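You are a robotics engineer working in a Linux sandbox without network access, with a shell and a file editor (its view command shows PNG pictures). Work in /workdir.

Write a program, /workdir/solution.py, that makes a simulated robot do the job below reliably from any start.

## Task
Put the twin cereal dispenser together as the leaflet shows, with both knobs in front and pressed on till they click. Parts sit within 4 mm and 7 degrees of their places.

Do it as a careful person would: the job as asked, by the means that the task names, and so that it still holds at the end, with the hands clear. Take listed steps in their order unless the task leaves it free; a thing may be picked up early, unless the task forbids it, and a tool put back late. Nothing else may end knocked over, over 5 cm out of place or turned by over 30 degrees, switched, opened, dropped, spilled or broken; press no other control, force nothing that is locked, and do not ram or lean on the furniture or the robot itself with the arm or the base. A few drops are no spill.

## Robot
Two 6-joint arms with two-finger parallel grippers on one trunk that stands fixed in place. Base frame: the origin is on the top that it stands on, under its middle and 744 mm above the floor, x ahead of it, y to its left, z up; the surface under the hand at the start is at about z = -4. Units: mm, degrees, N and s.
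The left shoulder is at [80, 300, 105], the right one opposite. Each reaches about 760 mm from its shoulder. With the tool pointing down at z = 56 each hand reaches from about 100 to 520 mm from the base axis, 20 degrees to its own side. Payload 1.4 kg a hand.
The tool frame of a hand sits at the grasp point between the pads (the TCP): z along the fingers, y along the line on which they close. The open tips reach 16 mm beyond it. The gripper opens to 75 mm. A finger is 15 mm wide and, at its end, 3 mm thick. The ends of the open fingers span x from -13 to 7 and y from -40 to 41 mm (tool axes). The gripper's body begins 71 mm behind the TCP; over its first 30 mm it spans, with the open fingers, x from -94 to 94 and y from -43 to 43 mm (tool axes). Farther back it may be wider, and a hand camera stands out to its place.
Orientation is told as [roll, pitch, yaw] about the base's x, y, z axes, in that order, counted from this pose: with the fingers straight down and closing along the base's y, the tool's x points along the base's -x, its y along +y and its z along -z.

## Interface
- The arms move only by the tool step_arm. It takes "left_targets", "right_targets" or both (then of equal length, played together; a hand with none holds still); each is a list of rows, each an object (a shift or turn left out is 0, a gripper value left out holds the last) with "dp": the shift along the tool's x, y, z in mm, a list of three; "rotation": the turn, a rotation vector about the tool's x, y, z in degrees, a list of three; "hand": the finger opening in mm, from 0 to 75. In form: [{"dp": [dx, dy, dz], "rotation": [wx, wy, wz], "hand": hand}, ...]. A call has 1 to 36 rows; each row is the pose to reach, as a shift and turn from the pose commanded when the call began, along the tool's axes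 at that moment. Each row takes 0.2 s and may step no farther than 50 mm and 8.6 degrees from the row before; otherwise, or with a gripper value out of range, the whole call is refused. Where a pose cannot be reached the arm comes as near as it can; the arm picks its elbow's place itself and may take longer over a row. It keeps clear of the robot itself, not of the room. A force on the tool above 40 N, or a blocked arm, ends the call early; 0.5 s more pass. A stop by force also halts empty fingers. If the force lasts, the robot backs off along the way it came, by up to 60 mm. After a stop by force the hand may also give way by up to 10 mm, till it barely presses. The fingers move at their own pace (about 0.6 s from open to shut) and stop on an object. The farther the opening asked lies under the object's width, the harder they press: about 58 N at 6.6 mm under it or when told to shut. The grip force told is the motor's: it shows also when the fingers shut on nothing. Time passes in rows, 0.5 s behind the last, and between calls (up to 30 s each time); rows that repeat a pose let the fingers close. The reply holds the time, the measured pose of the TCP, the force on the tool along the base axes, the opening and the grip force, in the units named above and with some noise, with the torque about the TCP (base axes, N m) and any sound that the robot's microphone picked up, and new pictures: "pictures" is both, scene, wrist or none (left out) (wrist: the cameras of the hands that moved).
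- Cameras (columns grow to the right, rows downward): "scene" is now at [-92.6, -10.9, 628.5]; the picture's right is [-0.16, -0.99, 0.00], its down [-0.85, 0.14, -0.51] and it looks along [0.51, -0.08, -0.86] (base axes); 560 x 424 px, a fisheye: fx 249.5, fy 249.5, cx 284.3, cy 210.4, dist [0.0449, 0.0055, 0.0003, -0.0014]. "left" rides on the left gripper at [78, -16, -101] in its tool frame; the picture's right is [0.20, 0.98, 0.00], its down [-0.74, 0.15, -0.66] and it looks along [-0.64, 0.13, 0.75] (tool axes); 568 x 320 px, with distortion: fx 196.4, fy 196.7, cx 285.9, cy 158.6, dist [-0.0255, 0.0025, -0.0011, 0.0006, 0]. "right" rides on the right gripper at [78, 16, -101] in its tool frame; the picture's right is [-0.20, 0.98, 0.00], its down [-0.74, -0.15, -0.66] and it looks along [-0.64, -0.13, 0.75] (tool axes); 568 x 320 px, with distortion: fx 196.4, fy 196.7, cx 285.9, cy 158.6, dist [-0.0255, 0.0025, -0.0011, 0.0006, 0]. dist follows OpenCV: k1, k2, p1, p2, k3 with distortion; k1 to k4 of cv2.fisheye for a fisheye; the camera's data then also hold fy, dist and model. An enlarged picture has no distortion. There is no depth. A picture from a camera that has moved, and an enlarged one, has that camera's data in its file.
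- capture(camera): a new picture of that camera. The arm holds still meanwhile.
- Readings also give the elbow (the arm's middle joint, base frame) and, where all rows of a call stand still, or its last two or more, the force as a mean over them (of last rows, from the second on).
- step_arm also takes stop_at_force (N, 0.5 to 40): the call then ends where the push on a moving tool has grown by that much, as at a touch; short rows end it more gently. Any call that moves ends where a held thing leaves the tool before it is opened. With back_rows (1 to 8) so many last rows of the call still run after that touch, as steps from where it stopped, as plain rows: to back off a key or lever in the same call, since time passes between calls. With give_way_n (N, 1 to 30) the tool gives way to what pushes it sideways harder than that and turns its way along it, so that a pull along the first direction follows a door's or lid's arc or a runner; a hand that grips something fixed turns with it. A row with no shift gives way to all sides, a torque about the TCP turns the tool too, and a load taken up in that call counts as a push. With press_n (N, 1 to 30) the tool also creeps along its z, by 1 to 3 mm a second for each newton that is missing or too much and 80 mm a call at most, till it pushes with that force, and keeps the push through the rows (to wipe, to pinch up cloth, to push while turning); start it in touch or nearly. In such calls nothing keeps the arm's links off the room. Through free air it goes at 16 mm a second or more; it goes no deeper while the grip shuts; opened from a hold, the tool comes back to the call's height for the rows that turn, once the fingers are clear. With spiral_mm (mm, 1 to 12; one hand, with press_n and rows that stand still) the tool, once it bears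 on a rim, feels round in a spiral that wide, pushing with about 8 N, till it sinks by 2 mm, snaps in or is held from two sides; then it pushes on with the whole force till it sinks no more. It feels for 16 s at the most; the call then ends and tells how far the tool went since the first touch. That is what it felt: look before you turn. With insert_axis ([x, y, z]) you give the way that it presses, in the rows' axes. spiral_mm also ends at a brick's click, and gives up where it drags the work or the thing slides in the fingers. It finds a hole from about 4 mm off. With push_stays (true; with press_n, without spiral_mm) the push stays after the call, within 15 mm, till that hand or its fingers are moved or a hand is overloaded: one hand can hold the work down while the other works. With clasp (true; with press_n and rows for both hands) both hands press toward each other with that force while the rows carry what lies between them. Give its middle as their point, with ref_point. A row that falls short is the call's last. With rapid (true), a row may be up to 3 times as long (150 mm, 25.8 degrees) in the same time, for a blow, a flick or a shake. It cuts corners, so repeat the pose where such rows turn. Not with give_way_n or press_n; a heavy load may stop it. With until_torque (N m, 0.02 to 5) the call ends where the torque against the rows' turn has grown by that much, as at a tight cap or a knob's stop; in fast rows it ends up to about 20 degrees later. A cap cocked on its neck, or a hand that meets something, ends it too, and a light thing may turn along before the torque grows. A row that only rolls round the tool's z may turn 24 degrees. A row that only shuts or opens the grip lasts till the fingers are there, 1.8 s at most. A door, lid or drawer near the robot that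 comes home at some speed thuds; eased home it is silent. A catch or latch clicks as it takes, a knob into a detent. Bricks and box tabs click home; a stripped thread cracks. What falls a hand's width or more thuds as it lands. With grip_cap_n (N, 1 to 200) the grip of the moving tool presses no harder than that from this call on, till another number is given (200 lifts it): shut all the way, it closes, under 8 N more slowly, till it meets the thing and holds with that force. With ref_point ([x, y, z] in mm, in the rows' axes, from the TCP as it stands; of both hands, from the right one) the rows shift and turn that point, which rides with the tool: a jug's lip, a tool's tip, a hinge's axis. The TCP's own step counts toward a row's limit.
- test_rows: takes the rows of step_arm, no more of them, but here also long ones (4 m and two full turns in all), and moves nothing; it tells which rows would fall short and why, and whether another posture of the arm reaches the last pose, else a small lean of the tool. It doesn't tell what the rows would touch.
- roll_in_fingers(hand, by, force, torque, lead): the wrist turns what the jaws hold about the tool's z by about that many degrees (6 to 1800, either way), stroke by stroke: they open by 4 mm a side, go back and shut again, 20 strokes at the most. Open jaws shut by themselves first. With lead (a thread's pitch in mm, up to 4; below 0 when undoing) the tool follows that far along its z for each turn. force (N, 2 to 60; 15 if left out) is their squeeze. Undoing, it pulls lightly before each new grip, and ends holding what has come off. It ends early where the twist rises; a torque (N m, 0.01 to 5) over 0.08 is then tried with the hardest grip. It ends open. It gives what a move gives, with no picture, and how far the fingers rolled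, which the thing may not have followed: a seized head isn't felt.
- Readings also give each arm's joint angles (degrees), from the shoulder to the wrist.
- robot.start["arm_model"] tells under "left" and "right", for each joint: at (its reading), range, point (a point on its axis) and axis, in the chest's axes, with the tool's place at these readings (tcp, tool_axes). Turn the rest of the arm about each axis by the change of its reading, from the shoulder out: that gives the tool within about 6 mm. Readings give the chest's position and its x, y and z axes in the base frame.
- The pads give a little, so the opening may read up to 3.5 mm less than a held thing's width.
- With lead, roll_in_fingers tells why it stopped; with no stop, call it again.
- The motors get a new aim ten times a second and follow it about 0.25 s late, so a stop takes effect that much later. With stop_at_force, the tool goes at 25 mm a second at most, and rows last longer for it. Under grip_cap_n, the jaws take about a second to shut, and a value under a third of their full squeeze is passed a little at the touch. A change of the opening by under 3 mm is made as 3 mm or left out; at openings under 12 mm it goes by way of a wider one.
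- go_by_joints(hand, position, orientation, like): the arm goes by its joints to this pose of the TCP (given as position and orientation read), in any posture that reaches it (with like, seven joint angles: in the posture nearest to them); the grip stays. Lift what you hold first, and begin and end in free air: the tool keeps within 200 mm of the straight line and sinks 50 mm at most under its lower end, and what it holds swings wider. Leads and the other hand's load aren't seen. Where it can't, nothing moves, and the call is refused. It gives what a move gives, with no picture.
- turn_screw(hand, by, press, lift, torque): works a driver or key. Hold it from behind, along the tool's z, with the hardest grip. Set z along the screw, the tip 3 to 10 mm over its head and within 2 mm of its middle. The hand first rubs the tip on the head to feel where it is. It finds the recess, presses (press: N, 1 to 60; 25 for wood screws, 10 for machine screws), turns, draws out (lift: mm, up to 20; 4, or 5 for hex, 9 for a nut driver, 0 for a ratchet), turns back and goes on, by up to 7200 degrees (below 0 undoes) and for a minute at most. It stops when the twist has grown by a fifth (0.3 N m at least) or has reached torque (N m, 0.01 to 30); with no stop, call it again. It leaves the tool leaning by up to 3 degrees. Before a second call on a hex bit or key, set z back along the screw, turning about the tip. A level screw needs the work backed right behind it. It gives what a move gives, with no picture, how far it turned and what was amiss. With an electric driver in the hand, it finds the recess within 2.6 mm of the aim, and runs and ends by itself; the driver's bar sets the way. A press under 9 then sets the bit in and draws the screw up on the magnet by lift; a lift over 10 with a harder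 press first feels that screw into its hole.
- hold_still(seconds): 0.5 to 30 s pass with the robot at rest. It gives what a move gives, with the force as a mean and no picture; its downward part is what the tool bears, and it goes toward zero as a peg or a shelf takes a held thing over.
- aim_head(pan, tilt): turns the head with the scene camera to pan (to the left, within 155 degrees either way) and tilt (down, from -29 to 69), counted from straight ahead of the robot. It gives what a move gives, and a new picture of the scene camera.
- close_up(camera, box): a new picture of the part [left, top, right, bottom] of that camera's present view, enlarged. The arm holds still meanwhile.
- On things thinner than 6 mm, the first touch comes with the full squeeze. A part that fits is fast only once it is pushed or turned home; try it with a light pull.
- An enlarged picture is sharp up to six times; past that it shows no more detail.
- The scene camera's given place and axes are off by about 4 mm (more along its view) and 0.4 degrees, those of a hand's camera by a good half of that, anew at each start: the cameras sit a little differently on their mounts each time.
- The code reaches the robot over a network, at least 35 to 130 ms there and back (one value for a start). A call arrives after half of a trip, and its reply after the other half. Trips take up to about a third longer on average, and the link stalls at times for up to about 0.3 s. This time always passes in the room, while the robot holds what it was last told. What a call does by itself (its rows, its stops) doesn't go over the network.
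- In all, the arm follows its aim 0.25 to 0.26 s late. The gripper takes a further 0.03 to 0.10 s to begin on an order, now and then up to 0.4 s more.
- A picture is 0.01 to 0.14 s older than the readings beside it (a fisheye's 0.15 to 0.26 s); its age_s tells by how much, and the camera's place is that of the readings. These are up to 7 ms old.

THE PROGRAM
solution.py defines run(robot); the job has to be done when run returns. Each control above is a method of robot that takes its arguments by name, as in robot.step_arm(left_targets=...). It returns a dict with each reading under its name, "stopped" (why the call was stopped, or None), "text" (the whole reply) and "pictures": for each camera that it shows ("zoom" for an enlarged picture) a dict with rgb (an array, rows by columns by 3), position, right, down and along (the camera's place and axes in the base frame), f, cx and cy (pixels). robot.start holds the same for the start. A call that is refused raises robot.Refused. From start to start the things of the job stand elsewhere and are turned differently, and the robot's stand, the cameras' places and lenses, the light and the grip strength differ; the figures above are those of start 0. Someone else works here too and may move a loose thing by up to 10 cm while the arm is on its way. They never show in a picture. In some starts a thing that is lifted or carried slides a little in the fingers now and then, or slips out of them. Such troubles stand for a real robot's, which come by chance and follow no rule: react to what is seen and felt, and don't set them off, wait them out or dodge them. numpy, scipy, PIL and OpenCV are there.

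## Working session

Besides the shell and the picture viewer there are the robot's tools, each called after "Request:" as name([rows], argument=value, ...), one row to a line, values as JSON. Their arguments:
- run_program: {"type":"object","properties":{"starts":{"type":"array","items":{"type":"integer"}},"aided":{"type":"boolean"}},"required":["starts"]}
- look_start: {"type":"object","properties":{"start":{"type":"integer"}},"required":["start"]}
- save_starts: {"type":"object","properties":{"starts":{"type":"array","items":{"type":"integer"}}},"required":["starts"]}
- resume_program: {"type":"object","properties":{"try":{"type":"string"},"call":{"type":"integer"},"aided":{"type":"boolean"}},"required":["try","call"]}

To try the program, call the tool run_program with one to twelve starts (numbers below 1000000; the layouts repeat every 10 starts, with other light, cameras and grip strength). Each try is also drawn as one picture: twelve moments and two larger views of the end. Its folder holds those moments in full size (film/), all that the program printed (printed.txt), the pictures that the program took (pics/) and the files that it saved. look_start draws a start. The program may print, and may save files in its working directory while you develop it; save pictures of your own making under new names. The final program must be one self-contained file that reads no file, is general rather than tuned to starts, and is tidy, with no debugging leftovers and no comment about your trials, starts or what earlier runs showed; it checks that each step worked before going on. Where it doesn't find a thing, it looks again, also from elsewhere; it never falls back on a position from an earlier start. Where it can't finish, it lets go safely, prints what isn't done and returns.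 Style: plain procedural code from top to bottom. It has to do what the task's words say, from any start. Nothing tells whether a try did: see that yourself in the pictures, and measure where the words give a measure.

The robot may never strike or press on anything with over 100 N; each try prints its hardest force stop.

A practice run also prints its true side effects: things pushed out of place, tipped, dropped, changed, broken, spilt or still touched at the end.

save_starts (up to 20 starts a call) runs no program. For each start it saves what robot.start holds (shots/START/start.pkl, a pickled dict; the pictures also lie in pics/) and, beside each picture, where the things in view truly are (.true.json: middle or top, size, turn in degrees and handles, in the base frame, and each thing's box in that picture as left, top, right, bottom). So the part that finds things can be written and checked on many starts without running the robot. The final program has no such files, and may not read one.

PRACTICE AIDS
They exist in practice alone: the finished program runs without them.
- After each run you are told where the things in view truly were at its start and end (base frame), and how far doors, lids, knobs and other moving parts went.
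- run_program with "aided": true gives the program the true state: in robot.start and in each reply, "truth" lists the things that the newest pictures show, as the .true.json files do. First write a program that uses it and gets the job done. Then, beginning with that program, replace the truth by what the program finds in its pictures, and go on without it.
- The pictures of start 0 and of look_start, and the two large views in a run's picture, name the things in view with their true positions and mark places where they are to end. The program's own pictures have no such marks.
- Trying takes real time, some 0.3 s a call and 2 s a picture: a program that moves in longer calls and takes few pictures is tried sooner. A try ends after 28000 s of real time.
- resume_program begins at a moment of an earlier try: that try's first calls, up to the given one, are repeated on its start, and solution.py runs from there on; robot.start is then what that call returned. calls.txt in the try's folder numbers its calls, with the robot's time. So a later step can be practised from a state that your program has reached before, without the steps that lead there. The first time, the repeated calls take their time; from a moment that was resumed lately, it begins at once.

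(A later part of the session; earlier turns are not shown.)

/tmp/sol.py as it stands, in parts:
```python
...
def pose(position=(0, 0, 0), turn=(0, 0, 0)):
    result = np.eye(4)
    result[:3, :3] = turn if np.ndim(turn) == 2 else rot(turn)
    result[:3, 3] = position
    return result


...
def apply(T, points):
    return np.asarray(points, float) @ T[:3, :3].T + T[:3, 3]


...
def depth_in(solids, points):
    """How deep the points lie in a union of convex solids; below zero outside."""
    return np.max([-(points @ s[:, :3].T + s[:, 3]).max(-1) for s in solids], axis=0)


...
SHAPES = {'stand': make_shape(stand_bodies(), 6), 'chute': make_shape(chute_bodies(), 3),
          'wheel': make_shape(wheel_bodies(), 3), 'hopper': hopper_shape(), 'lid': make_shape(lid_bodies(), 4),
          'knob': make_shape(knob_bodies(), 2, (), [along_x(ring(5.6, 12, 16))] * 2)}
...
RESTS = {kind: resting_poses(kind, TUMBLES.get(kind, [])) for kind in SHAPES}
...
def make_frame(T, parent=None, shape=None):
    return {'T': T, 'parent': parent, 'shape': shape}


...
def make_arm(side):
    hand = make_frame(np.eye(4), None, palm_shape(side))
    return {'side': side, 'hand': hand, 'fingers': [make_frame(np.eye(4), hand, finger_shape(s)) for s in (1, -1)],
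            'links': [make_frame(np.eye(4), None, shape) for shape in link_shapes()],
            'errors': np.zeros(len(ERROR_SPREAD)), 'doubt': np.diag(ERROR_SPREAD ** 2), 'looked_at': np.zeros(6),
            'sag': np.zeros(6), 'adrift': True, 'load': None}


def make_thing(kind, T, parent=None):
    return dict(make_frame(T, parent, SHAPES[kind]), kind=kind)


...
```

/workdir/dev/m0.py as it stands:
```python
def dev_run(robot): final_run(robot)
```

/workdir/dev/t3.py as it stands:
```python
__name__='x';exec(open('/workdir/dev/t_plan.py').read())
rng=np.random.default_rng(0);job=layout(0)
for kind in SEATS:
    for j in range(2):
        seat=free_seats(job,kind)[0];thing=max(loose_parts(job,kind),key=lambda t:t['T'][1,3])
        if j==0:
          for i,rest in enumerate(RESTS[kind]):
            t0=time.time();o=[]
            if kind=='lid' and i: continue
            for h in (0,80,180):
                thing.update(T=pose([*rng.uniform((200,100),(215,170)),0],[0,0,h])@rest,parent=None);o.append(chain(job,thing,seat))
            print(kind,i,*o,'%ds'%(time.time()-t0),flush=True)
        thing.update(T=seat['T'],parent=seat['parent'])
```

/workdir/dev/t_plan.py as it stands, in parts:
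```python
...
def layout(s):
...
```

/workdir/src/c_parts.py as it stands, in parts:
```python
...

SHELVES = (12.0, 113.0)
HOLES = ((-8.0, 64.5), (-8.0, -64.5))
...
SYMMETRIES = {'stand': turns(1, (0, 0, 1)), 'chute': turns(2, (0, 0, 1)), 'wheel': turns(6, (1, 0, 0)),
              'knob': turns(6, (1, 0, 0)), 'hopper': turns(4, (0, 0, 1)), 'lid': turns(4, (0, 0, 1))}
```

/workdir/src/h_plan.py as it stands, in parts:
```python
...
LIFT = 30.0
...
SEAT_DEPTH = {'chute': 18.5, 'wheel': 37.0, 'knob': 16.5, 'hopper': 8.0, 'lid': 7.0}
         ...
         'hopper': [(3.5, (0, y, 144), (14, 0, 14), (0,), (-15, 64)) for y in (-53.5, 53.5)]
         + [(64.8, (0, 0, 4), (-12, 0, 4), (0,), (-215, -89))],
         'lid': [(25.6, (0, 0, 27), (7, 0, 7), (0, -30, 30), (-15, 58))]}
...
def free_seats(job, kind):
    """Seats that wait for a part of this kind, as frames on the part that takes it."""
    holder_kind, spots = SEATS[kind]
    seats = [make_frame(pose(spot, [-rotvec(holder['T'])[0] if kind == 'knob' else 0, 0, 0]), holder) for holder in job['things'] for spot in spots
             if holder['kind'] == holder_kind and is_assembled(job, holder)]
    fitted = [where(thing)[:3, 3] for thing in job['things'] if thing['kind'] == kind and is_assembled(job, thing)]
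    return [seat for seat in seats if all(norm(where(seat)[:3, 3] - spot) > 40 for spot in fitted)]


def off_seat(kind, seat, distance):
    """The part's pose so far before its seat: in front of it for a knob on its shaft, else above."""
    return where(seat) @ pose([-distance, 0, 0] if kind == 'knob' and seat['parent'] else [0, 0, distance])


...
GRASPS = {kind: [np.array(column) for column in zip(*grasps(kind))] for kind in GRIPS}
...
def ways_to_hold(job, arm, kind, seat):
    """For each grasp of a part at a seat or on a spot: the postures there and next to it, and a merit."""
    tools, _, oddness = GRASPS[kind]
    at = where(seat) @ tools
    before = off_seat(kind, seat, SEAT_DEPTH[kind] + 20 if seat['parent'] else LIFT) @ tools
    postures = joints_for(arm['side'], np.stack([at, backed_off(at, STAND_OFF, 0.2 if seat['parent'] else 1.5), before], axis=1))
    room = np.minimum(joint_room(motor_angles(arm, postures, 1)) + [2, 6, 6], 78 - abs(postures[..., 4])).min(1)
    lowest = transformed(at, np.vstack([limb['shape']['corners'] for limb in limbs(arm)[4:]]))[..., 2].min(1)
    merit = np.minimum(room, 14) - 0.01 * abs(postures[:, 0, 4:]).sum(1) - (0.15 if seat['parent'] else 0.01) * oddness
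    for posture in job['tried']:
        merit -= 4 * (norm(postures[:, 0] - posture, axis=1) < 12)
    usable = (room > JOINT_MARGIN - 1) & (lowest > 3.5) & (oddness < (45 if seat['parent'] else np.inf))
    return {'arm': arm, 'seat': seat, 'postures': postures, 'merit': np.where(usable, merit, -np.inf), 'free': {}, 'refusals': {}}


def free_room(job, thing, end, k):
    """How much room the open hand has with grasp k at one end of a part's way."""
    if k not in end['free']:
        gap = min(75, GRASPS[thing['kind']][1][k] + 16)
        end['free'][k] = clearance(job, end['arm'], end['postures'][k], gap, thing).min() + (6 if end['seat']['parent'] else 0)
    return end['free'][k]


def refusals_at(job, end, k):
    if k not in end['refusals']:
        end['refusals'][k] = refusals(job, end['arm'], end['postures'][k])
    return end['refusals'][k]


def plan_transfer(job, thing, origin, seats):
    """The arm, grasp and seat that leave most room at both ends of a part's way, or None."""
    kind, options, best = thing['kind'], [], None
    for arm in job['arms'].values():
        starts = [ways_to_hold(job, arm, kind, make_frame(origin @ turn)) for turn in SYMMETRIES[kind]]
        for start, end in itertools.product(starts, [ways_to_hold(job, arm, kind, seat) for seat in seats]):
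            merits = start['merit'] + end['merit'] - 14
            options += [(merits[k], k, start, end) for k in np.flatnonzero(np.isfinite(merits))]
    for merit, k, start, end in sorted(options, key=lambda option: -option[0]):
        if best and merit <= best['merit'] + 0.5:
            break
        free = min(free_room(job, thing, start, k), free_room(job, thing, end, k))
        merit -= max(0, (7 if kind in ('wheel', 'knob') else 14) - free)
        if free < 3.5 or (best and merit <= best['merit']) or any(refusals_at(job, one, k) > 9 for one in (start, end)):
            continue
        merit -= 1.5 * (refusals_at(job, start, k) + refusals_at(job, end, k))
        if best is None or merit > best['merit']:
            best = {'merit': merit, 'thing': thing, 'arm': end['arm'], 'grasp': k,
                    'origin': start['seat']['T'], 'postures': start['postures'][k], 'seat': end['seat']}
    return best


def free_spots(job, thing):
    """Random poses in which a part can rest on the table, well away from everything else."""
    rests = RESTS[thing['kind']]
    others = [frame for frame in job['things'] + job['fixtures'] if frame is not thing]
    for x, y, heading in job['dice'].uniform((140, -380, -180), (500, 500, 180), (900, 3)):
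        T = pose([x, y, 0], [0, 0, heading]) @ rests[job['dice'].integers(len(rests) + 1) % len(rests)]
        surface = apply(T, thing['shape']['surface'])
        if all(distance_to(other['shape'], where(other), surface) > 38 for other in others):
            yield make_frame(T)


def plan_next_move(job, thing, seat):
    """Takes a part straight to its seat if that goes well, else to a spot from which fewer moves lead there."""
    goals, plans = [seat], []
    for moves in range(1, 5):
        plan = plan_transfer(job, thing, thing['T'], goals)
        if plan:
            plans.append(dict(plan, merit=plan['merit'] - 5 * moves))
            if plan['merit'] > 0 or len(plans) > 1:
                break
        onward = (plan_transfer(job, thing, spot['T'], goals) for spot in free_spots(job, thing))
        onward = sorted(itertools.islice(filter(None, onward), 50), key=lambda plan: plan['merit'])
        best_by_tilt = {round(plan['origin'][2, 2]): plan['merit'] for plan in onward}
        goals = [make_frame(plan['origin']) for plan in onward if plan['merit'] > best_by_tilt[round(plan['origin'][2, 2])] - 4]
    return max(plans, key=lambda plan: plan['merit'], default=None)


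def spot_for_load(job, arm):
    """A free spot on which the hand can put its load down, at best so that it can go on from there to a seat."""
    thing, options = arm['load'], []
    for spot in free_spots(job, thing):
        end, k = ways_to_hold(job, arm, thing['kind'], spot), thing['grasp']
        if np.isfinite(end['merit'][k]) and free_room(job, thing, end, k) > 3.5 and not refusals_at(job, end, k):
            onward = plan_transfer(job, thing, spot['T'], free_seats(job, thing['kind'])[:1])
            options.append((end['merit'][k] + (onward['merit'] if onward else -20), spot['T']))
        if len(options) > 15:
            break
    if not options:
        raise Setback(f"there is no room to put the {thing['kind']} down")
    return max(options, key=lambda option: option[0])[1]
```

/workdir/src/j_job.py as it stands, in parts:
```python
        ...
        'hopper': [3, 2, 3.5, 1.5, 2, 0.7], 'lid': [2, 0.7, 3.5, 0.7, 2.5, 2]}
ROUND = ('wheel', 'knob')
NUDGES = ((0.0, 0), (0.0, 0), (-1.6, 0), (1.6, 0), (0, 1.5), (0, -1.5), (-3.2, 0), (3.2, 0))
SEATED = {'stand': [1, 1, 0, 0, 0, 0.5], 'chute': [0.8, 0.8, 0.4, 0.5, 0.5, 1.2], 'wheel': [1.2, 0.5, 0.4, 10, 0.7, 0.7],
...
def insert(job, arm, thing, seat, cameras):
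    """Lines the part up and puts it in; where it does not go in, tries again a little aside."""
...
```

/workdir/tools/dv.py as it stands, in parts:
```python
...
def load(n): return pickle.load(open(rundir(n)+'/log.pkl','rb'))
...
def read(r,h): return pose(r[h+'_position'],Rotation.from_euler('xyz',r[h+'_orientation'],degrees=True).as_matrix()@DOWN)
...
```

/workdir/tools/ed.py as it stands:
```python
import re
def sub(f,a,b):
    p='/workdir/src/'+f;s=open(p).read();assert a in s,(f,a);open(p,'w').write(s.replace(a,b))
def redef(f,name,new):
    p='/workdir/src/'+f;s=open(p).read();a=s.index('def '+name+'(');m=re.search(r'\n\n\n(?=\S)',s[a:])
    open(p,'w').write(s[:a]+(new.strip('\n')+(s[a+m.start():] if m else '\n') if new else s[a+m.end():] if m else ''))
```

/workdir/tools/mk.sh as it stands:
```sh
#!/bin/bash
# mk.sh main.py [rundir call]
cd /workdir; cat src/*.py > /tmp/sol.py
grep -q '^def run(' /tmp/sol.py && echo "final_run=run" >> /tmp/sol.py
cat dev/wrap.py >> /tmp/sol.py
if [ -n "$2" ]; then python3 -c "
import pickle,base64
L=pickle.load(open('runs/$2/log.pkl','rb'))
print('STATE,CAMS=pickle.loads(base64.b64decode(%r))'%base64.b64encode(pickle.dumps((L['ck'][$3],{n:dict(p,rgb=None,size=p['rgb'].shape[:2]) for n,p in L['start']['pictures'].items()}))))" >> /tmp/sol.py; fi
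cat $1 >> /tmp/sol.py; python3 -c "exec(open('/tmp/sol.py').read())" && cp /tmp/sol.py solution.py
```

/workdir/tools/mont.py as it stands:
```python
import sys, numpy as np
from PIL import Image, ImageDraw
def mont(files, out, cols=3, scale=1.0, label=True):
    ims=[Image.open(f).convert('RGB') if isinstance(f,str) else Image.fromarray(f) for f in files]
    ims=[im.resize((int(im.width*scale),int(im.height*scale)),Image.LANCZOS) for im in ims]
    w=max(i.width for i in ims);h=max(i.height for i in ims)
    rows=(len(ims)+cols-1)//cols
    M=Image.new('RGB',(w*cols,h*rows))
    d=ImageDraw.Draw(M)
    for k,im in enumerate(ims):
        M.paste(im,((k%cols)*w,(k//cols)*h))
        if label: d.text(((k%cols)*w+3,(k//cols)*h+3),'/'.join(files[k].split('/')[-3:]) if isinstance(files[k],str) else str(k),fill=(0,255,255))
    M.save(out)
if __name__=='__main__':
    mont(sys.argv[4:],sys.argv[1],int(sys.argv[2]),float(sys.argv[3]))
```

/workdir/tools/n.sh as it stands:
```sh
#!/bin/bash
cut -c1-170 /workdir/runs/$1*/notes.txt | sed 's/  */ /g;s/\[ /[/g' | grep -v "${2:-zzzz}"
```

```bash
cd /workdir && kill -- -$(cat /tmp/bash_jobs.1000/bbbbe6e31380/pid); cat > /tmp/e.py <<'E'
import sys;sys.path.insert(0,'tools')
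from ed import *
redef('h_plan.py','plan_transfer','''def plan_transfer(job, thing, origin, ends):
    """The arm, grasp and end that leave most room at both ends of a part's way, or None."""
    kind, best = thing['kind'], None
    starts = [ways_to_hold(job, arm, kind, make_frame(origin @ turn)) for arm in job['arms'].values() for turn in SYMMETRIES[kind]]
    pairs = [(start, end) for start in starts for end in ends if start['arm'] is end['arm']]
    merits = np.array([start['merit'] + end['merit'] - 14 for start, end in pairs])
    for pair, k in np.argwhere(np.isfinite(merits))[np.argsort(-merits[np.isfinite(merits)])]:
        (start, end), merit = pairs[pair], merits[pair, k]
        if best and merit <= best['merit'] + 0.5:
            break
        if any(free_room(job, thing, one, k) < 3.5 for one in (start, end)):
            continue
        merit -= max(0, (7 if kind in ROUND else 14) - min(start['free'][k], end['free'][k]))
        for one in (start, end):
            if merit > (best['merit'] if best else -np.inf):
                merit -= 1.5 * refusals_at(job, one, k) if refusals_at(job, one, k) < 10 else np.inf
        if merit > (best['merit'] if best else -np.inf):
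            best = {'merit': merit, 'thing': thing, 'arm': end['arm'], 'grasp': k,
                    'origin': start['seat']['T'], 'postures': start['postures'][k], 'seat': end['seat']}
    return best


def ends_at(job, kind, seat):
    return [ways_to_hold(job, arm, kind, seat) for arm in job['arms'].values()]
''')
redef('h_plan.py','plan_next_move','''def plan_next_move(job, thing, seat):
    """Takes a part straight to its seat if that goes well, else to a spot from which fewer moves lead there."""
    ends, spots = ends_at(job, thing['kind'], seat), free_spots(job, thing)
    for good_enough in (5, -3, -11, -20, -40, -60):
        plan = plan_transfer(job, thing, thing['T'], ends)
        if plan and plan['merit'] > good_enough:
            break
        for spot, onward in [(spot, plan_transfer(job, thing, spot['T'], ends)) for spot in itertools.islice(spots, 90)]:
            if onward:
                ends += ends_at(job, thing['kind'], dict(spot, worth=onward['merit'] - 18))
    return plan
''')
sub('h_plan.py',"""    for posture in job['tried']:""","""    merit += seat.get('worth', 0)
    for posture in job['tried']:""")
sub('h_plan.py',"(900, 3)","(4000, 3)")
sub('h_plan.py',"""    thing, options = arm['load'], []
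    for spot in free_spots(job, thing):""","""    thing, options = arm['load'], []
    seated = ends_at(job, thing['kind'], free_seats(job, thing['kind'])[0])
    for spot in free_spots(job, thing):""")
sub('h_plan.py',"free_seats(job, thing['kind'])[:1])","seated)")
sub('j_job.py',"ROUND = ('wheel', 'knob')\n","")
sub('c_parts.py',"SHELVES = (","ROUND = ('wheel', 'knob')\nSHELVES = (")
E
python3 /tmp/e.py; time timeout 560 python3 dev/t3.py > /tmp/t3.txt & time timeout 560 python3 dev/t_plan.py; wait; cat /tmp/t3.txt
```

```text
0 C l25/12 l27/11 W l25/13 l27/12 K l45/12 l45/12 H l45/13 l55/10 L l21/12 r60/11 0s
1 C l14/5 l25/12 W l45/5 l29/11 K l45/11 r45/12 H l45/13 r52/11 L l21/13 r60/11 0s
2 C l25/13 l12/8>l25/13 W l25/13 l29/11 K l45/12 r-10/4>r45/11 H l45/13 r57/10 L l21/13 r58/11 9s
3 C l25/13 l10/8>l25/13 W l29/10 r40/10 K l45/13 r45/12 H l45/13 r55/11 L l21/13 r62/6 2s
4 C l22/13 r27/12 W l27/12 r32/11 K l45/11 r-14/6>r45/12 H l45/13 r47/12 L l21/13 r60/12 6s
5 C r47/6>l25/12 r27/12 W r2/6>l25/13 r35/11 K l45/11 r22/9 H l47/12 r50/12 L l21/12 r62/6 5s
6 C l25/13 l25/12 W l25/13 l29/12 K l45/12 r-27/6>l45/13 H l45/13 l62/9 L l21/12 r60/9 6s
7 C l-14/7>l25/13 r35/11 W l25/13 l27/10 K l45/12 r35/7 H l45/13 l47/8 L l21/12 r60/12 2s
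8 C l32/12 l25/5 W l40/6 l27/5 K l45/13 r10/6>r45/12 H l45/13 r59/10 L l21/12 r38/8>r58/12 8s
9 C l-5/4>l25/13 l27/11 W l20/12 l25/12 K l45/12 r35/7>r42/12 H l45/13 l52/10 L l47/13 l21/13 8s
chute 0 l25/12 l25/13 l25/13 0s
chute 1 r110/1>l50/8 l50/8 FAIL 23s
chute 2 r-87/-20>r-77/-9>l-52/-1>l25/13 r-90/-18>l-82/-3>l50/5>l25/12 l50/4>l25/13 49s
chute 3 FAIL FAIL FAIL 40s
wheel 0 l25/13 l-2/8>l25/13 r0/6>l25/13 3s
knob 0 l45/12 r47/7>l45/12 r0/6>l45/12 10s
knob 1 l50/10 l50/9 l52/10 0s
knob 2 l-40/0>l35/10 l-40/2>l45/11 l-49/-4>l0/7>l45/13 33s
hopper 0 l45/12 l45/13 l45/12 0s
hopper 1 FAIL l45/12 FAIL 29s
hopper 2 l145/-5>r47/7>l45/12 l155/-18>r47/1>l45/12 l152/-12>r42/7>l45/13 22s
lid 0 l47/12 l21/13 l47/12 0s
real	0m54.941s
user	0m54.455s
sys	0m0.043s

real	3m35.941s
user	3m35.411s
sys	0m0.072s
```

```bash
cd /workdir && cat > dev/t18.py <<'E'
__name__='x';exec(open('/workdir/dev/t_plan.py').read())
job=layout(0);job['things']=job['things'][:1]
for kind,i in(('chute',1),('chute',2),('chute',3),('hopper',1),('hopper',2),('lid',1)):
    th=make_thing(kind,np.eye(4));o=[]
    for xy in((220,130),(400,330),(330,-200),(200,-50)):
        s=''
        for h in range(0,360,30):
            T=pose([*xy,0],[0,0,h])@RESTS[kind][i];n=0
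            for arm in job['arms'].values():
                for turn in SYMMETRIES[kind]:
                    w=ways_to_hold(job,arm,kind,make_frame(T@turn));n+=sum(free_room(job,th,w,k)>3.5 for k in np.flatnonzero(np.isfinite(w['merit']))[::2])
            s+=str(min(9,(n+3)//4))
        o.append(s)
    print(kind,i,*o)
E
python3 dev/t18.py
```

```text
chute 1 779947889853 443774452554 543699546986 657895687898
chute 2 853779947889 554443774452 986543699546 897657895687
chute 3 000000000000 000000000000 000000000000 000000000000
hopper 1 114402003410 120142132141 003356113215 001342001352
hopper 2 968968968978 499499499499 579579579579 997997997997
lid 1 000000000000 000000000000 000000000000 000000000000
```

```bash
cd /workdir && cat > /tmp/e.py <<'E'
import sys;sys.path.insert(0,'tools')
from ed import *
sub('h_plan.py',"""    before = off_seat(kind, seat, SEAT_DEPTH[kind] + 20 if seat['parent'] else LIFT) @ tools
""","""    before = off_seat(kind, seat, SEAT_DEPTH[kind] + 20) @ tools if seat['parent'] else pose([0, 0, LIFT]) @ at
""")
sub('h_plan.py',"if kind == 'knob' and seat['parent'] else","if kind == 'knob' else")
sub('h_plan.py',"in front of it for a knob on its shaft, else above","in front of it for a knob, else above")
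E
python3 /tmp/e.py; python3 dev/t18.py
```

```text
chute 1 989957999965 443774453664 544799646997 878897897898
chute 2 965989956999 664443774453 997544799646 898877897897
chute 3 999999999999 996996996996 999999999999 999999999999
hopper 1 114402003410 120142132143 003357214325 011342001352
hopper 2 978978978978 599599599599 679679679679 997997997997
lid 1 000000000000 000000000000 000000000000 000000000000
```

```bash
cd /workdir && sed -i 's/(-215, -89)/(-232.5, -89)/' src/h_plan.py && python3 dev/t18.py | grep hopper; cat > /tmp/a.py <<'E'
exec(open('/workdir/tools/dv.py').read())
a=make_arm('left');T,W,_=GRASPS['hopper']
for k in np.flatnonzero(W>60)[[0,3,7,20,-1]]:
    P=np.vstack([a['hand']['shape']['surface']]+[f['shape']['surface']+[0,s*W[k]/2,0] for f,s in zip(a['fingers'],(1,-1))])
    print(k,depth_in(SHAPES['hopper']['solids'],apply(T[k],P)).max().round(1),apply(T[k],[0,0,15]))
E
python3 /tmp/a.py; sed -i "s/if kind=='lid' and i: continue/if kind=='lid' or not i: continue/" dev/t3.py; timeout 500 python3 dev/t3.py
```

```text
hopper 1 115502003510 230142132154 004357214327 011452002462
hopper 2 978978978978 599599599599 679679679679 997997997997
64 -0.0 [-12.00   0.00   7.07]
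67 -0.0 [-12.00   0.00   8.00]
71 -0.0 [-8.40  0.00  8.00]
84 -0.0 [-0.52  0.00  8.00]
121 -0.0 [ 12.00   0.00   4.00]
chute 1 l95/1>l50/8 l50/8 l-47/5>l25/12 4s
chute 2 r-59/-9>l52/5>l25/13 l-132/-33>r145/-12>l52/3 l-37/5>l25/13 43s
chute 3 l-130/-14>l59/-1>l25/12 l140/-13>l97/2>l50/8 l-130/-17>l59/-4>l25/13 51s
knob 1 l50/10 l50/9 l50/10 0s
knob 2 l-40/2>l37/11 l-40/0>l37/10 l-40/1>l29/9 18s
hopper 1 l-92/-43>l145/-9>r62/2>l45/12 l45/12 l59/3 24s
hopper 2 l-147/-36>l145/-15>r149/-4>l45/12 l-155/-19>r149/-2>l52/11 l145/-5>r62/7>l45/13 48s
```

```bash
cd /workdir && tools/mk.sh dev/m0.py
```

```text
(no output)
```

Request:
run_program(starts=[102,129,110,112,118,121,124,135], aided=true)

```text
start 102: the program ran to its end; ended at 1006 s after 758 calls; force stops 0; side effects: none; picture: runs/021_start102/film.png
truly, at the start (base frame, mm): dispenser stand middle [383.0, 61.0, 48.0], turned -96.0 degrees; dispenser chute middle [233.0, 219.0, 22.0], turned -79.0 degrees; paddle wheel middle [359.0, 329.0, 12.0], turned -69.0 degrees; cereal hopper middle [528.0, 256.0, 66.0], turned -116.0 degrees; hopper lid middle [548.0, 442.0, 8.0], turned -130.0 degrees; dispenser chute middle [189.0, -77.0, 22.0], turned -110.0 degrees; paddle wheel middle [154.0, -149.0, 12.0], turned -103.0 degrees; cereal hopper middle [363.0, -174.0, 66.0], turned -116.0 degrees; hopper lid middle [314.0, -322.0, 8.0], turned -101.0 degrees; dispenser knob middle [350.0, 422.0, 8.0], turned -102.0 degrees; dispenser knob middle [114.0, -204.0, 8.0], turned -94.0 degrees; oatmeal box middle [637.0, -375.0, 76.0], turned -105.0 degrees; oatmeal box middle [598.0, -520.0, 76.0], turned -105.0 degrees; cereal dispenser leaflet middle [741.0, 307.0, 124.0], turned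 -102.0 degrees
truly, at the end (base frame, mm): dispenser stand middle [383.0, 61.0, 48.0], turned -96.0 degrees; dispenser chute middle [383.0, 125.0, 117.0], turned -97.0 degrees; paddle wheel middle [377.0, 126.0, 131.0], turned -97.0 degrees; cereal hopper middle [383.0, 126.0, 215.0], turned -97.0 degrees; hopper lid middle [383.0, 127.0, 300.0], turned 173.0 degrees; dispenser chute middle [369.0, -2.0, 117.0], turned -96.0 degrees; paddle wheel middle [363.0, 0.0, 131.0], turned -96.0 degrees; cereal hopper middle [370.0, -1.0, 215.0], turned -96.0 degrees; hopper lid middle [369.0, -1.0, 300.0], turned -96.0 degrees; dispenser knob middle [337.0, 131.0, 131.0], turned -97.0 degrees; dispenser knob middle [323.0, 4.0, 131.0], turned -96.0 degrees

start 129: the program ran to its end; ended at 1127 s after 755 calls; force stops 0; side effects: none; picture: runs/021_start129/film.png
truly, at the start (base frame, mm): dispenser stand middle [391.0, 188.0, 56.0], turned -86.0 degrees; dispenser chute middle [161.0, 310.0, 30.0], turned -84.0 degrees; paddle wheel middle [223.0, 415.0, 20.0], turned -69.0 degrees; cereal hopper middle [377.0, 408.0, 74.0], turned -78.0 degrees; hopper lid middle [364.0, 608.0, 16.0], turned -128.0 degrees; dispenser chute middle [127.0, 39.0, 30.0], turned -61.0 degrees; paddle wheel middle [192.0, -97.0, 20.0], turned -89.0 degrees; cereal hopper middle [387.0, -34.0, 74.0], turned -85.0 degrees; hopper lid middle [365.0, -169.0, 16.0], turned -91.0 degrees; dispenser knob middle [188.0, 527.0, 16.0], turned -56.0 degrees; dispenser knob middle [266.0, -185.0, 16.0], turned -67.0 degrees; oatmeal box middle [694.0, -302.0, 84.0], turned -87.0 degrees; oatmeal box middle [685.0, -152.0, 84.0], turned -87.0 degrees; cereal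 dispenser leaflet middle [589.0, 461.0, 132.0], turned -81.0 degrees
truly, at the end (base frame, mm): dispenser stand middle [391.0, 188.0, 56.0], turned -86.0 degrees; dispenser chute middle [379.0, 252.0, 125.0], turned -86.0 degrees; paddle wheel middle [373.0, 251.0, 139.0], turned -86.0 degrees; cereal hopper middle [380.0, 252.0, 223.0], turned -86.0 degrees; hopper lid middle [379.0, 253.0, 308.0], turned -176.0 degrees; dispenser chute middle [387.0, 124.0, 125.0], turned 95.0 degrees; paddle wheel middle [381.0, 122.0, 139.0], turned -86.0 degrees; cereal hopper middle [388.0, 124.0, 223.0], turned -85.0 degrees; hopper lid middle [388.0, 124.0, 308.0], turned -86.0 degrees; dispenser knob middle [333.0, 249.0, 139.0], turned -86.0 degrees; dispenser knob middle [341.0, 119.0, 139.0], turned -86.0 degrees
Trying again: the left arm stopped: out of reach.
Trying again: the right arm stopped: out of reach.

start 110: the program ran to its end; ended at 2452 s after 5197 calls; force stops 0; side effects: none; picture: runs/021_start110/film.png
truly, at the start (base frame, mm): dispenser stand middle [381.0, 75.0, 51.0], turned -99.0 degrees; dispenser chute middle [241.0, 307.0, 26.0], turned -138.0 degrees; paddle wheel middle [259.0, 401.0, 15.0], turned -76.0 degrees; cereal hopper middle [442.0, 312.0, 70.0], turned -94.0 degrees; hopper lid middle [459.0, 490.0, 11.0], turned -101.0 degrees; dispenser chute middle [140.0, 16.0, 26.0], turned -61.0 degrees; paddle wheel middle [222.0, -106.0, 15.0], turned -116.0 degrees; cereal hopper middle [389.0, -148.0, 70.0], turned -110.0 degrees; hopper lid middle [394.0, -343.0, 11.0], turned -85.0 degrees; dispenser knob middle [306.0, 492.0, 11.0], turned -114.0 degrees; dispenser knob middle [233.0, -220.0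, 11.0], turned -130.0 degrees; oatmeal box middle [639.0, -340.0, 80.0], turned -102.0 degrees; oatmeal box middle [609.0, -487.0, 80.0], turned -102.0 degrees; cereal dispenser leaflet middle [694.0, 391.0, 127.0], turned -100.0 degrees
truly, at the end (base frame, mm): dispenser stand middle [381.0, 75.0, 51.0], turned -99.0 degrees; dispenser chute middle [384.0, 140.0, 121.0], turned -99.0 degrees; paddle wheel middle [377.0, 142.0, 135.0], turned -99.0 degrees; cereal hopper middle [442.0, 312.0, 70.0], turned -94.0 degrees; hopper lid middle [459.0, 489.0, 11.0], turned -102.0 degrees; dispenser chute middle [364.0, 14.0, 121.0], turned 81.0 degrees; paddle wheel middle [358.0, 15.0, 135.0], turned -99.0 degrees; cereal hopper middle [389.0, -148.0, 70.0], turned -110.0 degrees; hopper lid middle [394.0, -343.0, 11.0], turned -85.0 degrees; dispenser knob middle [427.0, 688.0, 11.0], turned 54.0 degrees; dispenser knob middle [-2.0, 120.0, 11.0], turned 113.0 degrees
Trying again: the left arm stopped: stopped in row 7 (left hand): the held thing left the tool; the commanded pose is now the measured one.
Trying again: the left arm stopped: stopped in row 26 (left hand): the held thing left the tool; the commanded pose is now the measured one.
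Trying again: a knob is not where it was.
Trying again: a knob is not where it was.
Trying again: a knob is not where it was.
Trying again: a knob is not where it was.
Trying again: a knob is not where it was.
Trying again: a knob is not where it was.
Trying again: the left arm stopped: stopped in row 30 (left hand): the held thing left the tool; the commanded pose is now the measured one.
Trying again: a knob lies so that no hand can take it.
Trying again: a knob is not where it was.
Trying again: a knob is not where it was.
Trying again: a knob lies so that no hand can take it.
Not done: the knobs, hoppers, lids, as a knob could not be seated.

start 112: the program ran to its end; ended at 1017 s after 804 calls; force stops 0; side effects: none; picture: runs/021_start112/film.png
truly, at the start (base frame, mm): dispenser stand middle [383.0, 61.0, 50.0], turned -96.0 degrees; dispenser chute middle [233.0, 219.0, 25.0], turned -79.0 degrees; paddle wheel middle [359.0, 329.0, 14.0], turned -69.0 degrees; cereal hopper middle [528.0, 256.0, 69.0], turned -116.0 degrees; hopper lid middle [548.0, 442.0, 10.0], turned -130.0 degrees; dispenser chute middle [189.0, -77.0, 25.0], turned -110.0 degrees; paddle wheel middle [154.0, -149.0, 14.0], turned -103.0 degrees; cereal hopper middle [363.0, -174.0, 69.0], turned -116.0 degrees; hopper lid middle [314.0, -322.0, 10.0], turned -101.0 degrees; dispenser knob middle [350.0, 422.0, 10.0], turned -102.0 degrees; dispenser knob middle [114.0, -204.0, 10.0], turned -94.0 degrees; oatmeal box middle [637.0, -375.0, 79.0], turned -105.0 degrees; oatmeal box middle [598.0, -520.0, 79.0], turned -105.0 degrees; cereal dispenser leaflet middle [741.0, 307.0, 126.0], turned -102.0 degrees
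truly, at the end (base frame, mm): dispenser stand middle [383.0, 61.0, 50.0], turned -96.0 degrees; dispenser chute middle [383.0, 126.0, 120.0], turned -96.0 degrees; paddle wheel middle [377.0, 126.0, 133.0], turned -96.0 degrees; cereal hopper middle [383.0, 126.0, 218.0], turned -96.0 degrees; hopper lid middle [383.0, 126.0, 302.0], turned 174.0 degrees; dispenser chute middle [369.0, -1.0, 120.0], turned -96.0 degrees; paddle wheel middle [363.0, -1.0, 133.0], turned -96.0 degrees; cereal hopper middle [369.0, -1.0, 218.0], turned -96.0 degrees; hopper lid middle [368.0, -1.0, 302.0], turned -96.0 degrees; dispenser knob middle [337.0, 130.0, 133.0], turned -96.0 degrees; dispenser knob middle [323.0, 3.0, 133.0], turned -96.0 degrees

start 118: the program ran to its end; ended at 1051 s after 748 calls; force stops 0; side effects: none; picture: runs/021_start118/film.png
truly, at the start (base frame, mm): dispenser stand middle [380.0, 36.0, 52.0], turned -100.0 degrees; dispenser chute middle [357.0, 251.0, 26.0], turned -123.0 degrees; paddle wheel middle [225.0, 333.0, 16.0], turned -94.0 degrees; cereal hopper middle [497.0, 258.0, 70.0], turned -111.0 degrees; hopper lid middle [533.0, 425.0, 12.0], turned -94.0 degrees; dispenser chute middle [323.0, -166.0, 26.0], turned -121.0 degrees; paddle wheel middle [138.0, -113.0, 16.0], turned -115.0 degrees; cereal hopper middle [463.0, -211.0, 70.0], turned -108.0 degrees; hopper lid middle [286.0, -360.0, 12.0], turned -132.0 degrees; dispenser knob middle [425.0, 466.0, 12.0], turned -68.0 degrees; dispenser knob middle [233.0, -224.0, 12.0], turned -77.0 degrees; oatmeal box middle [623.0, -393.0, 80.0], turned -105.0 degrees; oatmeal box middle [584.0, -538.0, 80.0], turned -105.0 degrees
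truly, at the end (base frame, mm): dispenser stand middle [380.0, 36.0, 52.0], turned -100.0 degrees; dispenser chute middle [384.0, 101.0, 121.0], turned -100.0 degrees; paddle wheel middle [378.0, 102.0, 135.0], turned -100.0 degrees; cereal hopper middle [385.0, 101.0, 219.0], turned -100.0 degrees; hopper lid middle [385.0, 101.0, 304.0], turned 170.0 degrees; dispenser chute middle [362.0, -25.0, 121.0], turned -100.0 degrees; paddle wheel middle [356.0, -24.0, 135.0], turned -100.0 degrees; cereal hopper middle [362.0, -25.0, 219.0], turned -100.0 degrees; hopper lid middle [361.0, -25.0, 304.0], turned -100.0 degrees; dispenser knob middle [339.0, 110.0, 135.0], turned -100.0 degrees; dispenser knob middle [316.0, -17.0, 135.0], turned -100.0 degrees

start 121: the program ran to its end; ended at 1274 s after 869 calls; force stops 0; side effects: none; picture: runs/021_start121/film.png
truly, at the start (base frame, mm): dispenser stand middle [370.0, 101.0, 56.0], turned -86.0 degrees; dispenser chute middle [172.0, 202.0, 31.0], turned -105.0 degrees; paddle wheel middle [248.0, 323.0, 20.0], turned -106.0 degrees; cereal hopper middle [398.0, 322.0, 75.0], turned -88.0 degrees; hopper lid middle [380.0, 520.0, 16.0], turned -95.0 degrees; dispenser chute middle [226.0, -50.0, 31.0], turned -79.0 degrees; paddle wheel middle [269.0, -184.0, 20.0], turned -116.0 degrees; cereal hopper middle [451.0, -122.0, 75.0], turned -84.0 degrees; hopper lid middle [517.0, -274.0, 16.0], turned -57.0 degrees; dispenser knob middle [128.0, 442.0, 16.0], turned -88.0 degrees; dispenser knob middle [393.0, -330.0, 16.0], turned -89.0 degrees; cereal dispenser leaflet middle [634.0, 403.0, 132.0], turned -87.0 degrees; oatmeal box middle [733.0, -233.0, 85.0], turned -88.0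 degrees; oatmeal box middle [739.0, -383.0, 85.0], turned -88.0 degrees
truly, at the end (base frame, mm): dispenser stand middle [370.0, 101.0, 56.0], turned -86.0 degrees; dispenser chute middle [359.0, 165.0, 126.0], turned -86.0 degrees; paddle wheel middle [353.0, 164.0, 140.0], turned -87.0 degrees; cereal hopper middle [359.0, 165.0, 224.0], turned -86.0 degrees; hopper lid middle [359.0, 165.0, 308.0], turned -177.0 degrees; dispenser chute middle [367.0, 37.0, 126.0], turned -86.0 degrees; paddle wheel middle [361.0, 37.0, 140.0], turned -86.0 degrees; cereal hopper middle [367.0, 38.0, 224.0], turned -86.0 degrees; hopper lid middle [367.0, 38.0, 308.0], turned 4.0 degrees; dispenser knob middle [313.0, 162.0, 140.0], turned -87.0 degrees; dispenser knob middle [321.0, 35.0, 140.0], turned -86.0 degrees
Trying again: the left arm stopped: out of reach.

start 124: the simulator could not run this start; take another

start 135: the program ran to its end; ended at 1253 s after 905 calls; force stops 0; side effects: none; picture: runs/021_start135/film.png
truly, at the start (base frame, mm): dispenser stand middle [399.0, 96.0, 56.0], turned -77.0 degrees; dispenser chute middle [170.0, 224.0, 30.0], turned -108.0 degrees; paddle wheel middle [203.0, 334.0, 20.0], turned -88.0 degrees; cereal hopper middle [390.0, 318.0, 74.0], turned -73.0 degrees; hopper lid middle [359.0, 466.0, 16.0], turned -59.0 degrees; dispenser chute middle [246.0, -1.0, 30.0], turned -104.0 degrees; paddle wheel middle [243.0, -167.0, 20.0], turned -64.0 degrees; cereal hopper middle [450.0, -134.0, 74.0], turned -77.0 degrees; hopper lid middle [529.0, -263.0, 16.0], turned -74.0 degrees; dispenser knob middle [182.0, 461.0, 16.0], turned -92.0 degrees; dispenser knob middle [265.0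, -244.0, 16.0], turned -79.0 degrees; cereal dispenser leaflet middle [580.0, 472.0, 132.0], turned -77.0 degrees; oatmeal box middle [763.0, -218.0, 84.0], turned -81.0 degrees; oatmeal box middle [787.0, -366.0, 84.0], turned -81.0 degrees
truly, at the end (base frame, mm): dispenser stand middle [399.0, 96.0, 56.0], turned -77.0 degrees; dispenser chute middle [377.0, 157.0, 125.0], turned -77.0 degrees; paddle wheel middle [371.0, 157.0, 139.0], turned -77.0 degrees; cereal hopper middle [377.0, 157.0, 223.0], turned -78.0 degrees; hopper lid middle [377.0, 158.0, 308.0], turned -78.0 degrees; dispenser chute middle [407.0, 33.0, 125.0], turned -77.0 degrees; paddle wheel middle [401.0, 31.0, 139.0], turned -77.0 degrees; cereal hopper middle [407.0, 33.0, 223.0], turned -77.0 degrees; hopper lid middle [406.0, 34.0, 308.0], turned -77.0 degrees; dispenser knob middle [332.0, 148.0, 139.0], turned -77.0 degrees; dispenser knob middle [362.0, 21.0, 139.0], turned -77.0 degrees
Trying again: the right arm stopped: out of reach.
Trying again: a lid is not where it was.
```

```bash
cd /workdir; tools/n.sh 021_start110 'glide\|camfit\|line_up\|gap\|CHECK\|watching\|short\|down\|press' | awk '$2+0>430' | grep -v 'best_fit [^k]\|knob 0.[012]\|knob 0.3[0-4]\|True\|REPLY' | cut -c1-100 | head -70; cat > dev/t19.py <<'E'
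exec(open('/workdir/tools/dv.py').read())
for d in sorted(sum((glob.glob('runs/'+a) for a in sys.argv[1:]),[])):
    try: L=pickle.load(open(d+'/log.pkl','rb'))
    except Exception: continue
    tg=0
    for n,c,kw,r,arms in L['log']:
        if c=='step_arm':
            side=[k for k in kw][0][:-8]
            if kw[side+'_targets'][0].get('hand')==0: tg=r['time'];gap=r[side+'_finger_gap'];p0=r[side+'_position']
            if r['stopped'] and 'left the tool' in r['stopped']: print(d[5:],n,'gap',gap,'after %.1f'%(r['time']-tg),np.round(p0),np.round(r[side+'_position']))
E
python3 dev/t19.py '01[3-7]*' '021*'
```

```text
1422 566s best_fit knob 0.60 [305. 493. 17.] -24 [0. 0. 1.]
1423 566s best_fit knob 0.44 [236. -221. 17.] -40 [0. 0. 1.]
1747 566s plan chute right -1.81 37.50 [235. 256.] [237. 261. 28.]
1776 672s best_fit knob 0.60 [305. 493. 17.] -24 [0. 0. 1.]
1777 672s best_fit knob 0.44 [236. -221. 17.] -40 [0. 0. 1.]
1842 672s plan chute left 5.52 57.50 [243. 262.] [229. 107. 0.]
1872 738s best_fit knob 0.60 [305. 493. 17.] -24 [0. 0. 1.]
1873 738s best_fit knob 0.44 [236. -221. 17.] -40 [0. 0. 1.]
1876 738s plan chute left 13.04 25.00 [232. 103.] [385. 141. 95.]
1915 805s seated chute [-0.1 0.28 0.3 -0.12 0.35 -0.1 ] 0.67 0.61
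1926 823s best_fit knob 0.60 [305. 493. 17.] -24 [0. 0. 1.]
1927 823s best_fit knob 0.45 [236. -221. 17.] -40 [0. 0. 1.]
1929 823s plan chute left 12.43 25.00 [142. 16.] [366. 14. 95.]
1966 884s seated chute [-0.55 0.02 0.68 -0.28 0.32 -0.04] 0.59 0.54
1976 899s best_fit knob 0.60 [305. 493. 17.] -24 [0. 0. 1.]
1977 899s best_fit knob 0.45 [236. -221. 17.] -40 [0. 0. 1.]
1979 899s plan wheel left 12.91 25.00 [233. -109.] [366. 14. 140.]
2015 958s seated wheel [1.44 0.72 0.09 -11.77 -0.2 -0.06] 0.58 0.52
2024 974s best_fit knob 0.60 [305. 493. 17.] -24 [0. 0. 1.]
2025 974s best_fit knob 0.45 [236. -221. 17.] -40 [0. 0. 1.]
2027 974s plan wheel left 13.56 25.00 [267. 404.] [385. 142. 140.]
2066 1039s seated wheel [0.89 0.55 0.13 -11.31 0.12 -0.39] 0.64 0.58
2074 1055s best_fit knob 0.60 [305. 493. 17.] -24 [0. 0. 1.]
2075 1055s best_fit knob 0.45 [236. -221. 17.] -40 [0. 0. 1.]
2078 1055s plan knob left 12.46 45.00 [236. -221.] [321. 21. 141.]
2090 1084s SETBACK the left arm stopped: stopped in row 26 (left hand): the held thing left the tool
2101 1101s best_fit knob 0.60 [305. 493. 17.] -24 [0. 0. 1.]
2105 1101s best_fit knob 0.35 [448. 484. 29.] 133 [0. 0. 1.]
2107 1101s best_fit knob 0.36 [389. -39. 130.] -98 [0. 0. 1.]
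2108 1101s best_fit knob 0.40 [296. -35. 29.] -98 [0. 0. 1.]
2196 1101s plan knob right 4.86 5.00 [296. -35.] [182. 1. 17.]
2200 1166s measure knob False 0.17 d [0. 0. 0. 0. 0. 0.]
2202 1170s SETBACK a knob is not where it was
2210 1186s best_fit knob 0.60 [305. 493. 17.] -24 [0. 0. 1.]
2214 1186s best_fit knob 0.35 [451. 487. 29.] 133 [0. 0. 1.]
2215 1186s best_fit knob 0.49 [344. -32. 130.] -99 [0. 0. 1.]
2216 1186s best_fit knob 0.36 [389. -39. 130.] -98 [0. 0. 1.]
2217 1186s best_fit knob 0.40 [296. -37. 29.] -98 [0. 0. 1.]
2223 1186s plan knob left 5.03 17.50 [344. -32.] [321. 21. 141.]
2227 1230s measure knob False 0.17 d [0. 0. 0. 0. 0. 0.]
2229 1234s SETBACK a knob is not where it was
2238 1252s best_fit knob 0.60 [305. 493. 17.] -24 [0. 0. 1.]
2242 1252s best_fit knob 0.37 [448. 484. 29.] 133 [0. 0. 1.]
2243 1252s best_fit knob 0.45 [345. -33. 130.] -98 [0. 0. 1.]
2244 1252s best_fit knob 0.36 [389. -39. 130.] -98 [0. 0. 1.]
2245 1252s best_fit knob 0.40 [296. -35. 29.] -98 [0. 0. 1.]
2335 1252s plan knob left 1.03 17.50 [345. -33.] [321. 21. 141.]
2339 1315s measure knob False 0.16 d [0. 0. 0. 0. 0. 0.]
2341 1318s SETBACK a knob is not where it was
2350 1336s best_fit knob 0.60 [305. 493. 17.] -24 [0. 0. 1.]
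2355 1336s best_fit knob 0.35 [389. -39. 130.] -98 [0. 0. 1.]
2356 1336s best_fit knob 0.49 [344. -32. 130.] -98 [0. 0. 1.]
2357 1336s best_fit knob 0.39 [296. -37. 29.] -99 [0. 0. 1.]
2460 1336s plan knob right 5.22 30.00 [344. -32.] [142. 22. 17.]
2467 1404s measure knob False 0.21 d [0. 0. 0. 0. 0. 0.]
2469 1408s SETBACK a knob is not where it was
2476 1417s best_fit knob 0.60 [305. 493. 17.] -24 [0. 0. 1.]
2480 1417s best_fit knob 0.37 [448. 484. 29.] 133 [0. 0. 1.]
2481 1417s best_fit knob 0.39 [296. -37. 29.] -98 [0. 0. 1.]
2482 1417s best_fit knob 0.36 [389. -39. 130.] -98 [0. 0. 1.]
2590 1417s plan knob right 4.20 27.50 [389. -39.] [176. -98. 17.]
2594 1484s measure knob False 0.08 d [0. 0. 0. 0. 0. 0.]
2596 1488s SETBACK a knob is not where it was
2604 1499s best_fit knob 0.61 [305. 493. 17.] -24 [0. 0. 1.]
2609 1499s best_fit knob 0.36 [389. -39. 130.] -98 [0. 0. 1.]
2610 1499s best_fit knob 0.40 [296. -37. 29.] -98 [0. 0. 1.]
2611 1499s best_fit knob 0.45 [344. -32. 130.] -99 [0. 0. 1.]
2687 1499s plan knob left 4.00 5.00 [296. -37.] [205. 154. 17.]
2693 1571s measure knob False 0.22 d [0. 0. 0. 0. 0. 0.]
2695 1574s SETBACK a knob is not where it was
015_start3 65 gap 57.4 after 2.0 [ 217.00  257.00   43.00] [ 218.00  256.00   77.00]
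015_start3 862 gap 37.1 after 349.5 [ 317.00  368.00   17.00] [ 271.00  194.00  191.00]
015_start3 1439 gap 2.8 after 6.0 [401.00 -87.00 137.00] [457.00 -37.00 270.00]
016_start104 500 gap 37.0 after 8.2 [ 213.00 -274.00   16.00] [260.00 -87.00 102.00]
016_start104 714 gap 2.9 after 3.6 [ 491.00 -218.00  129.00] [ 467.00 -216.00  196.00]
016_start104 790 gap 24.5 after 8.0 [ 472.00  501.00   16.00] [ 481.00  415.00  393.00]
017_start110 466 gap 37.0 after 5.0 [ 214.00 -237.00   33.00] [ 210.00 -209.00  126.00]
021_start110 83 gap 57.4 after 4.4 [ 240.00  311.00   49.00] [ 274.00  287.00  154.00]
021_start110 2090 gap 37.0 after 8.4 [ 209.00 -232.00   36.00] [ 262.00   11.00  152.00]
021_start110 2730 gap 37.0 after 9.0 [ 288.00  509.00   19.00] [ 334.00  450.00  278.00]
```

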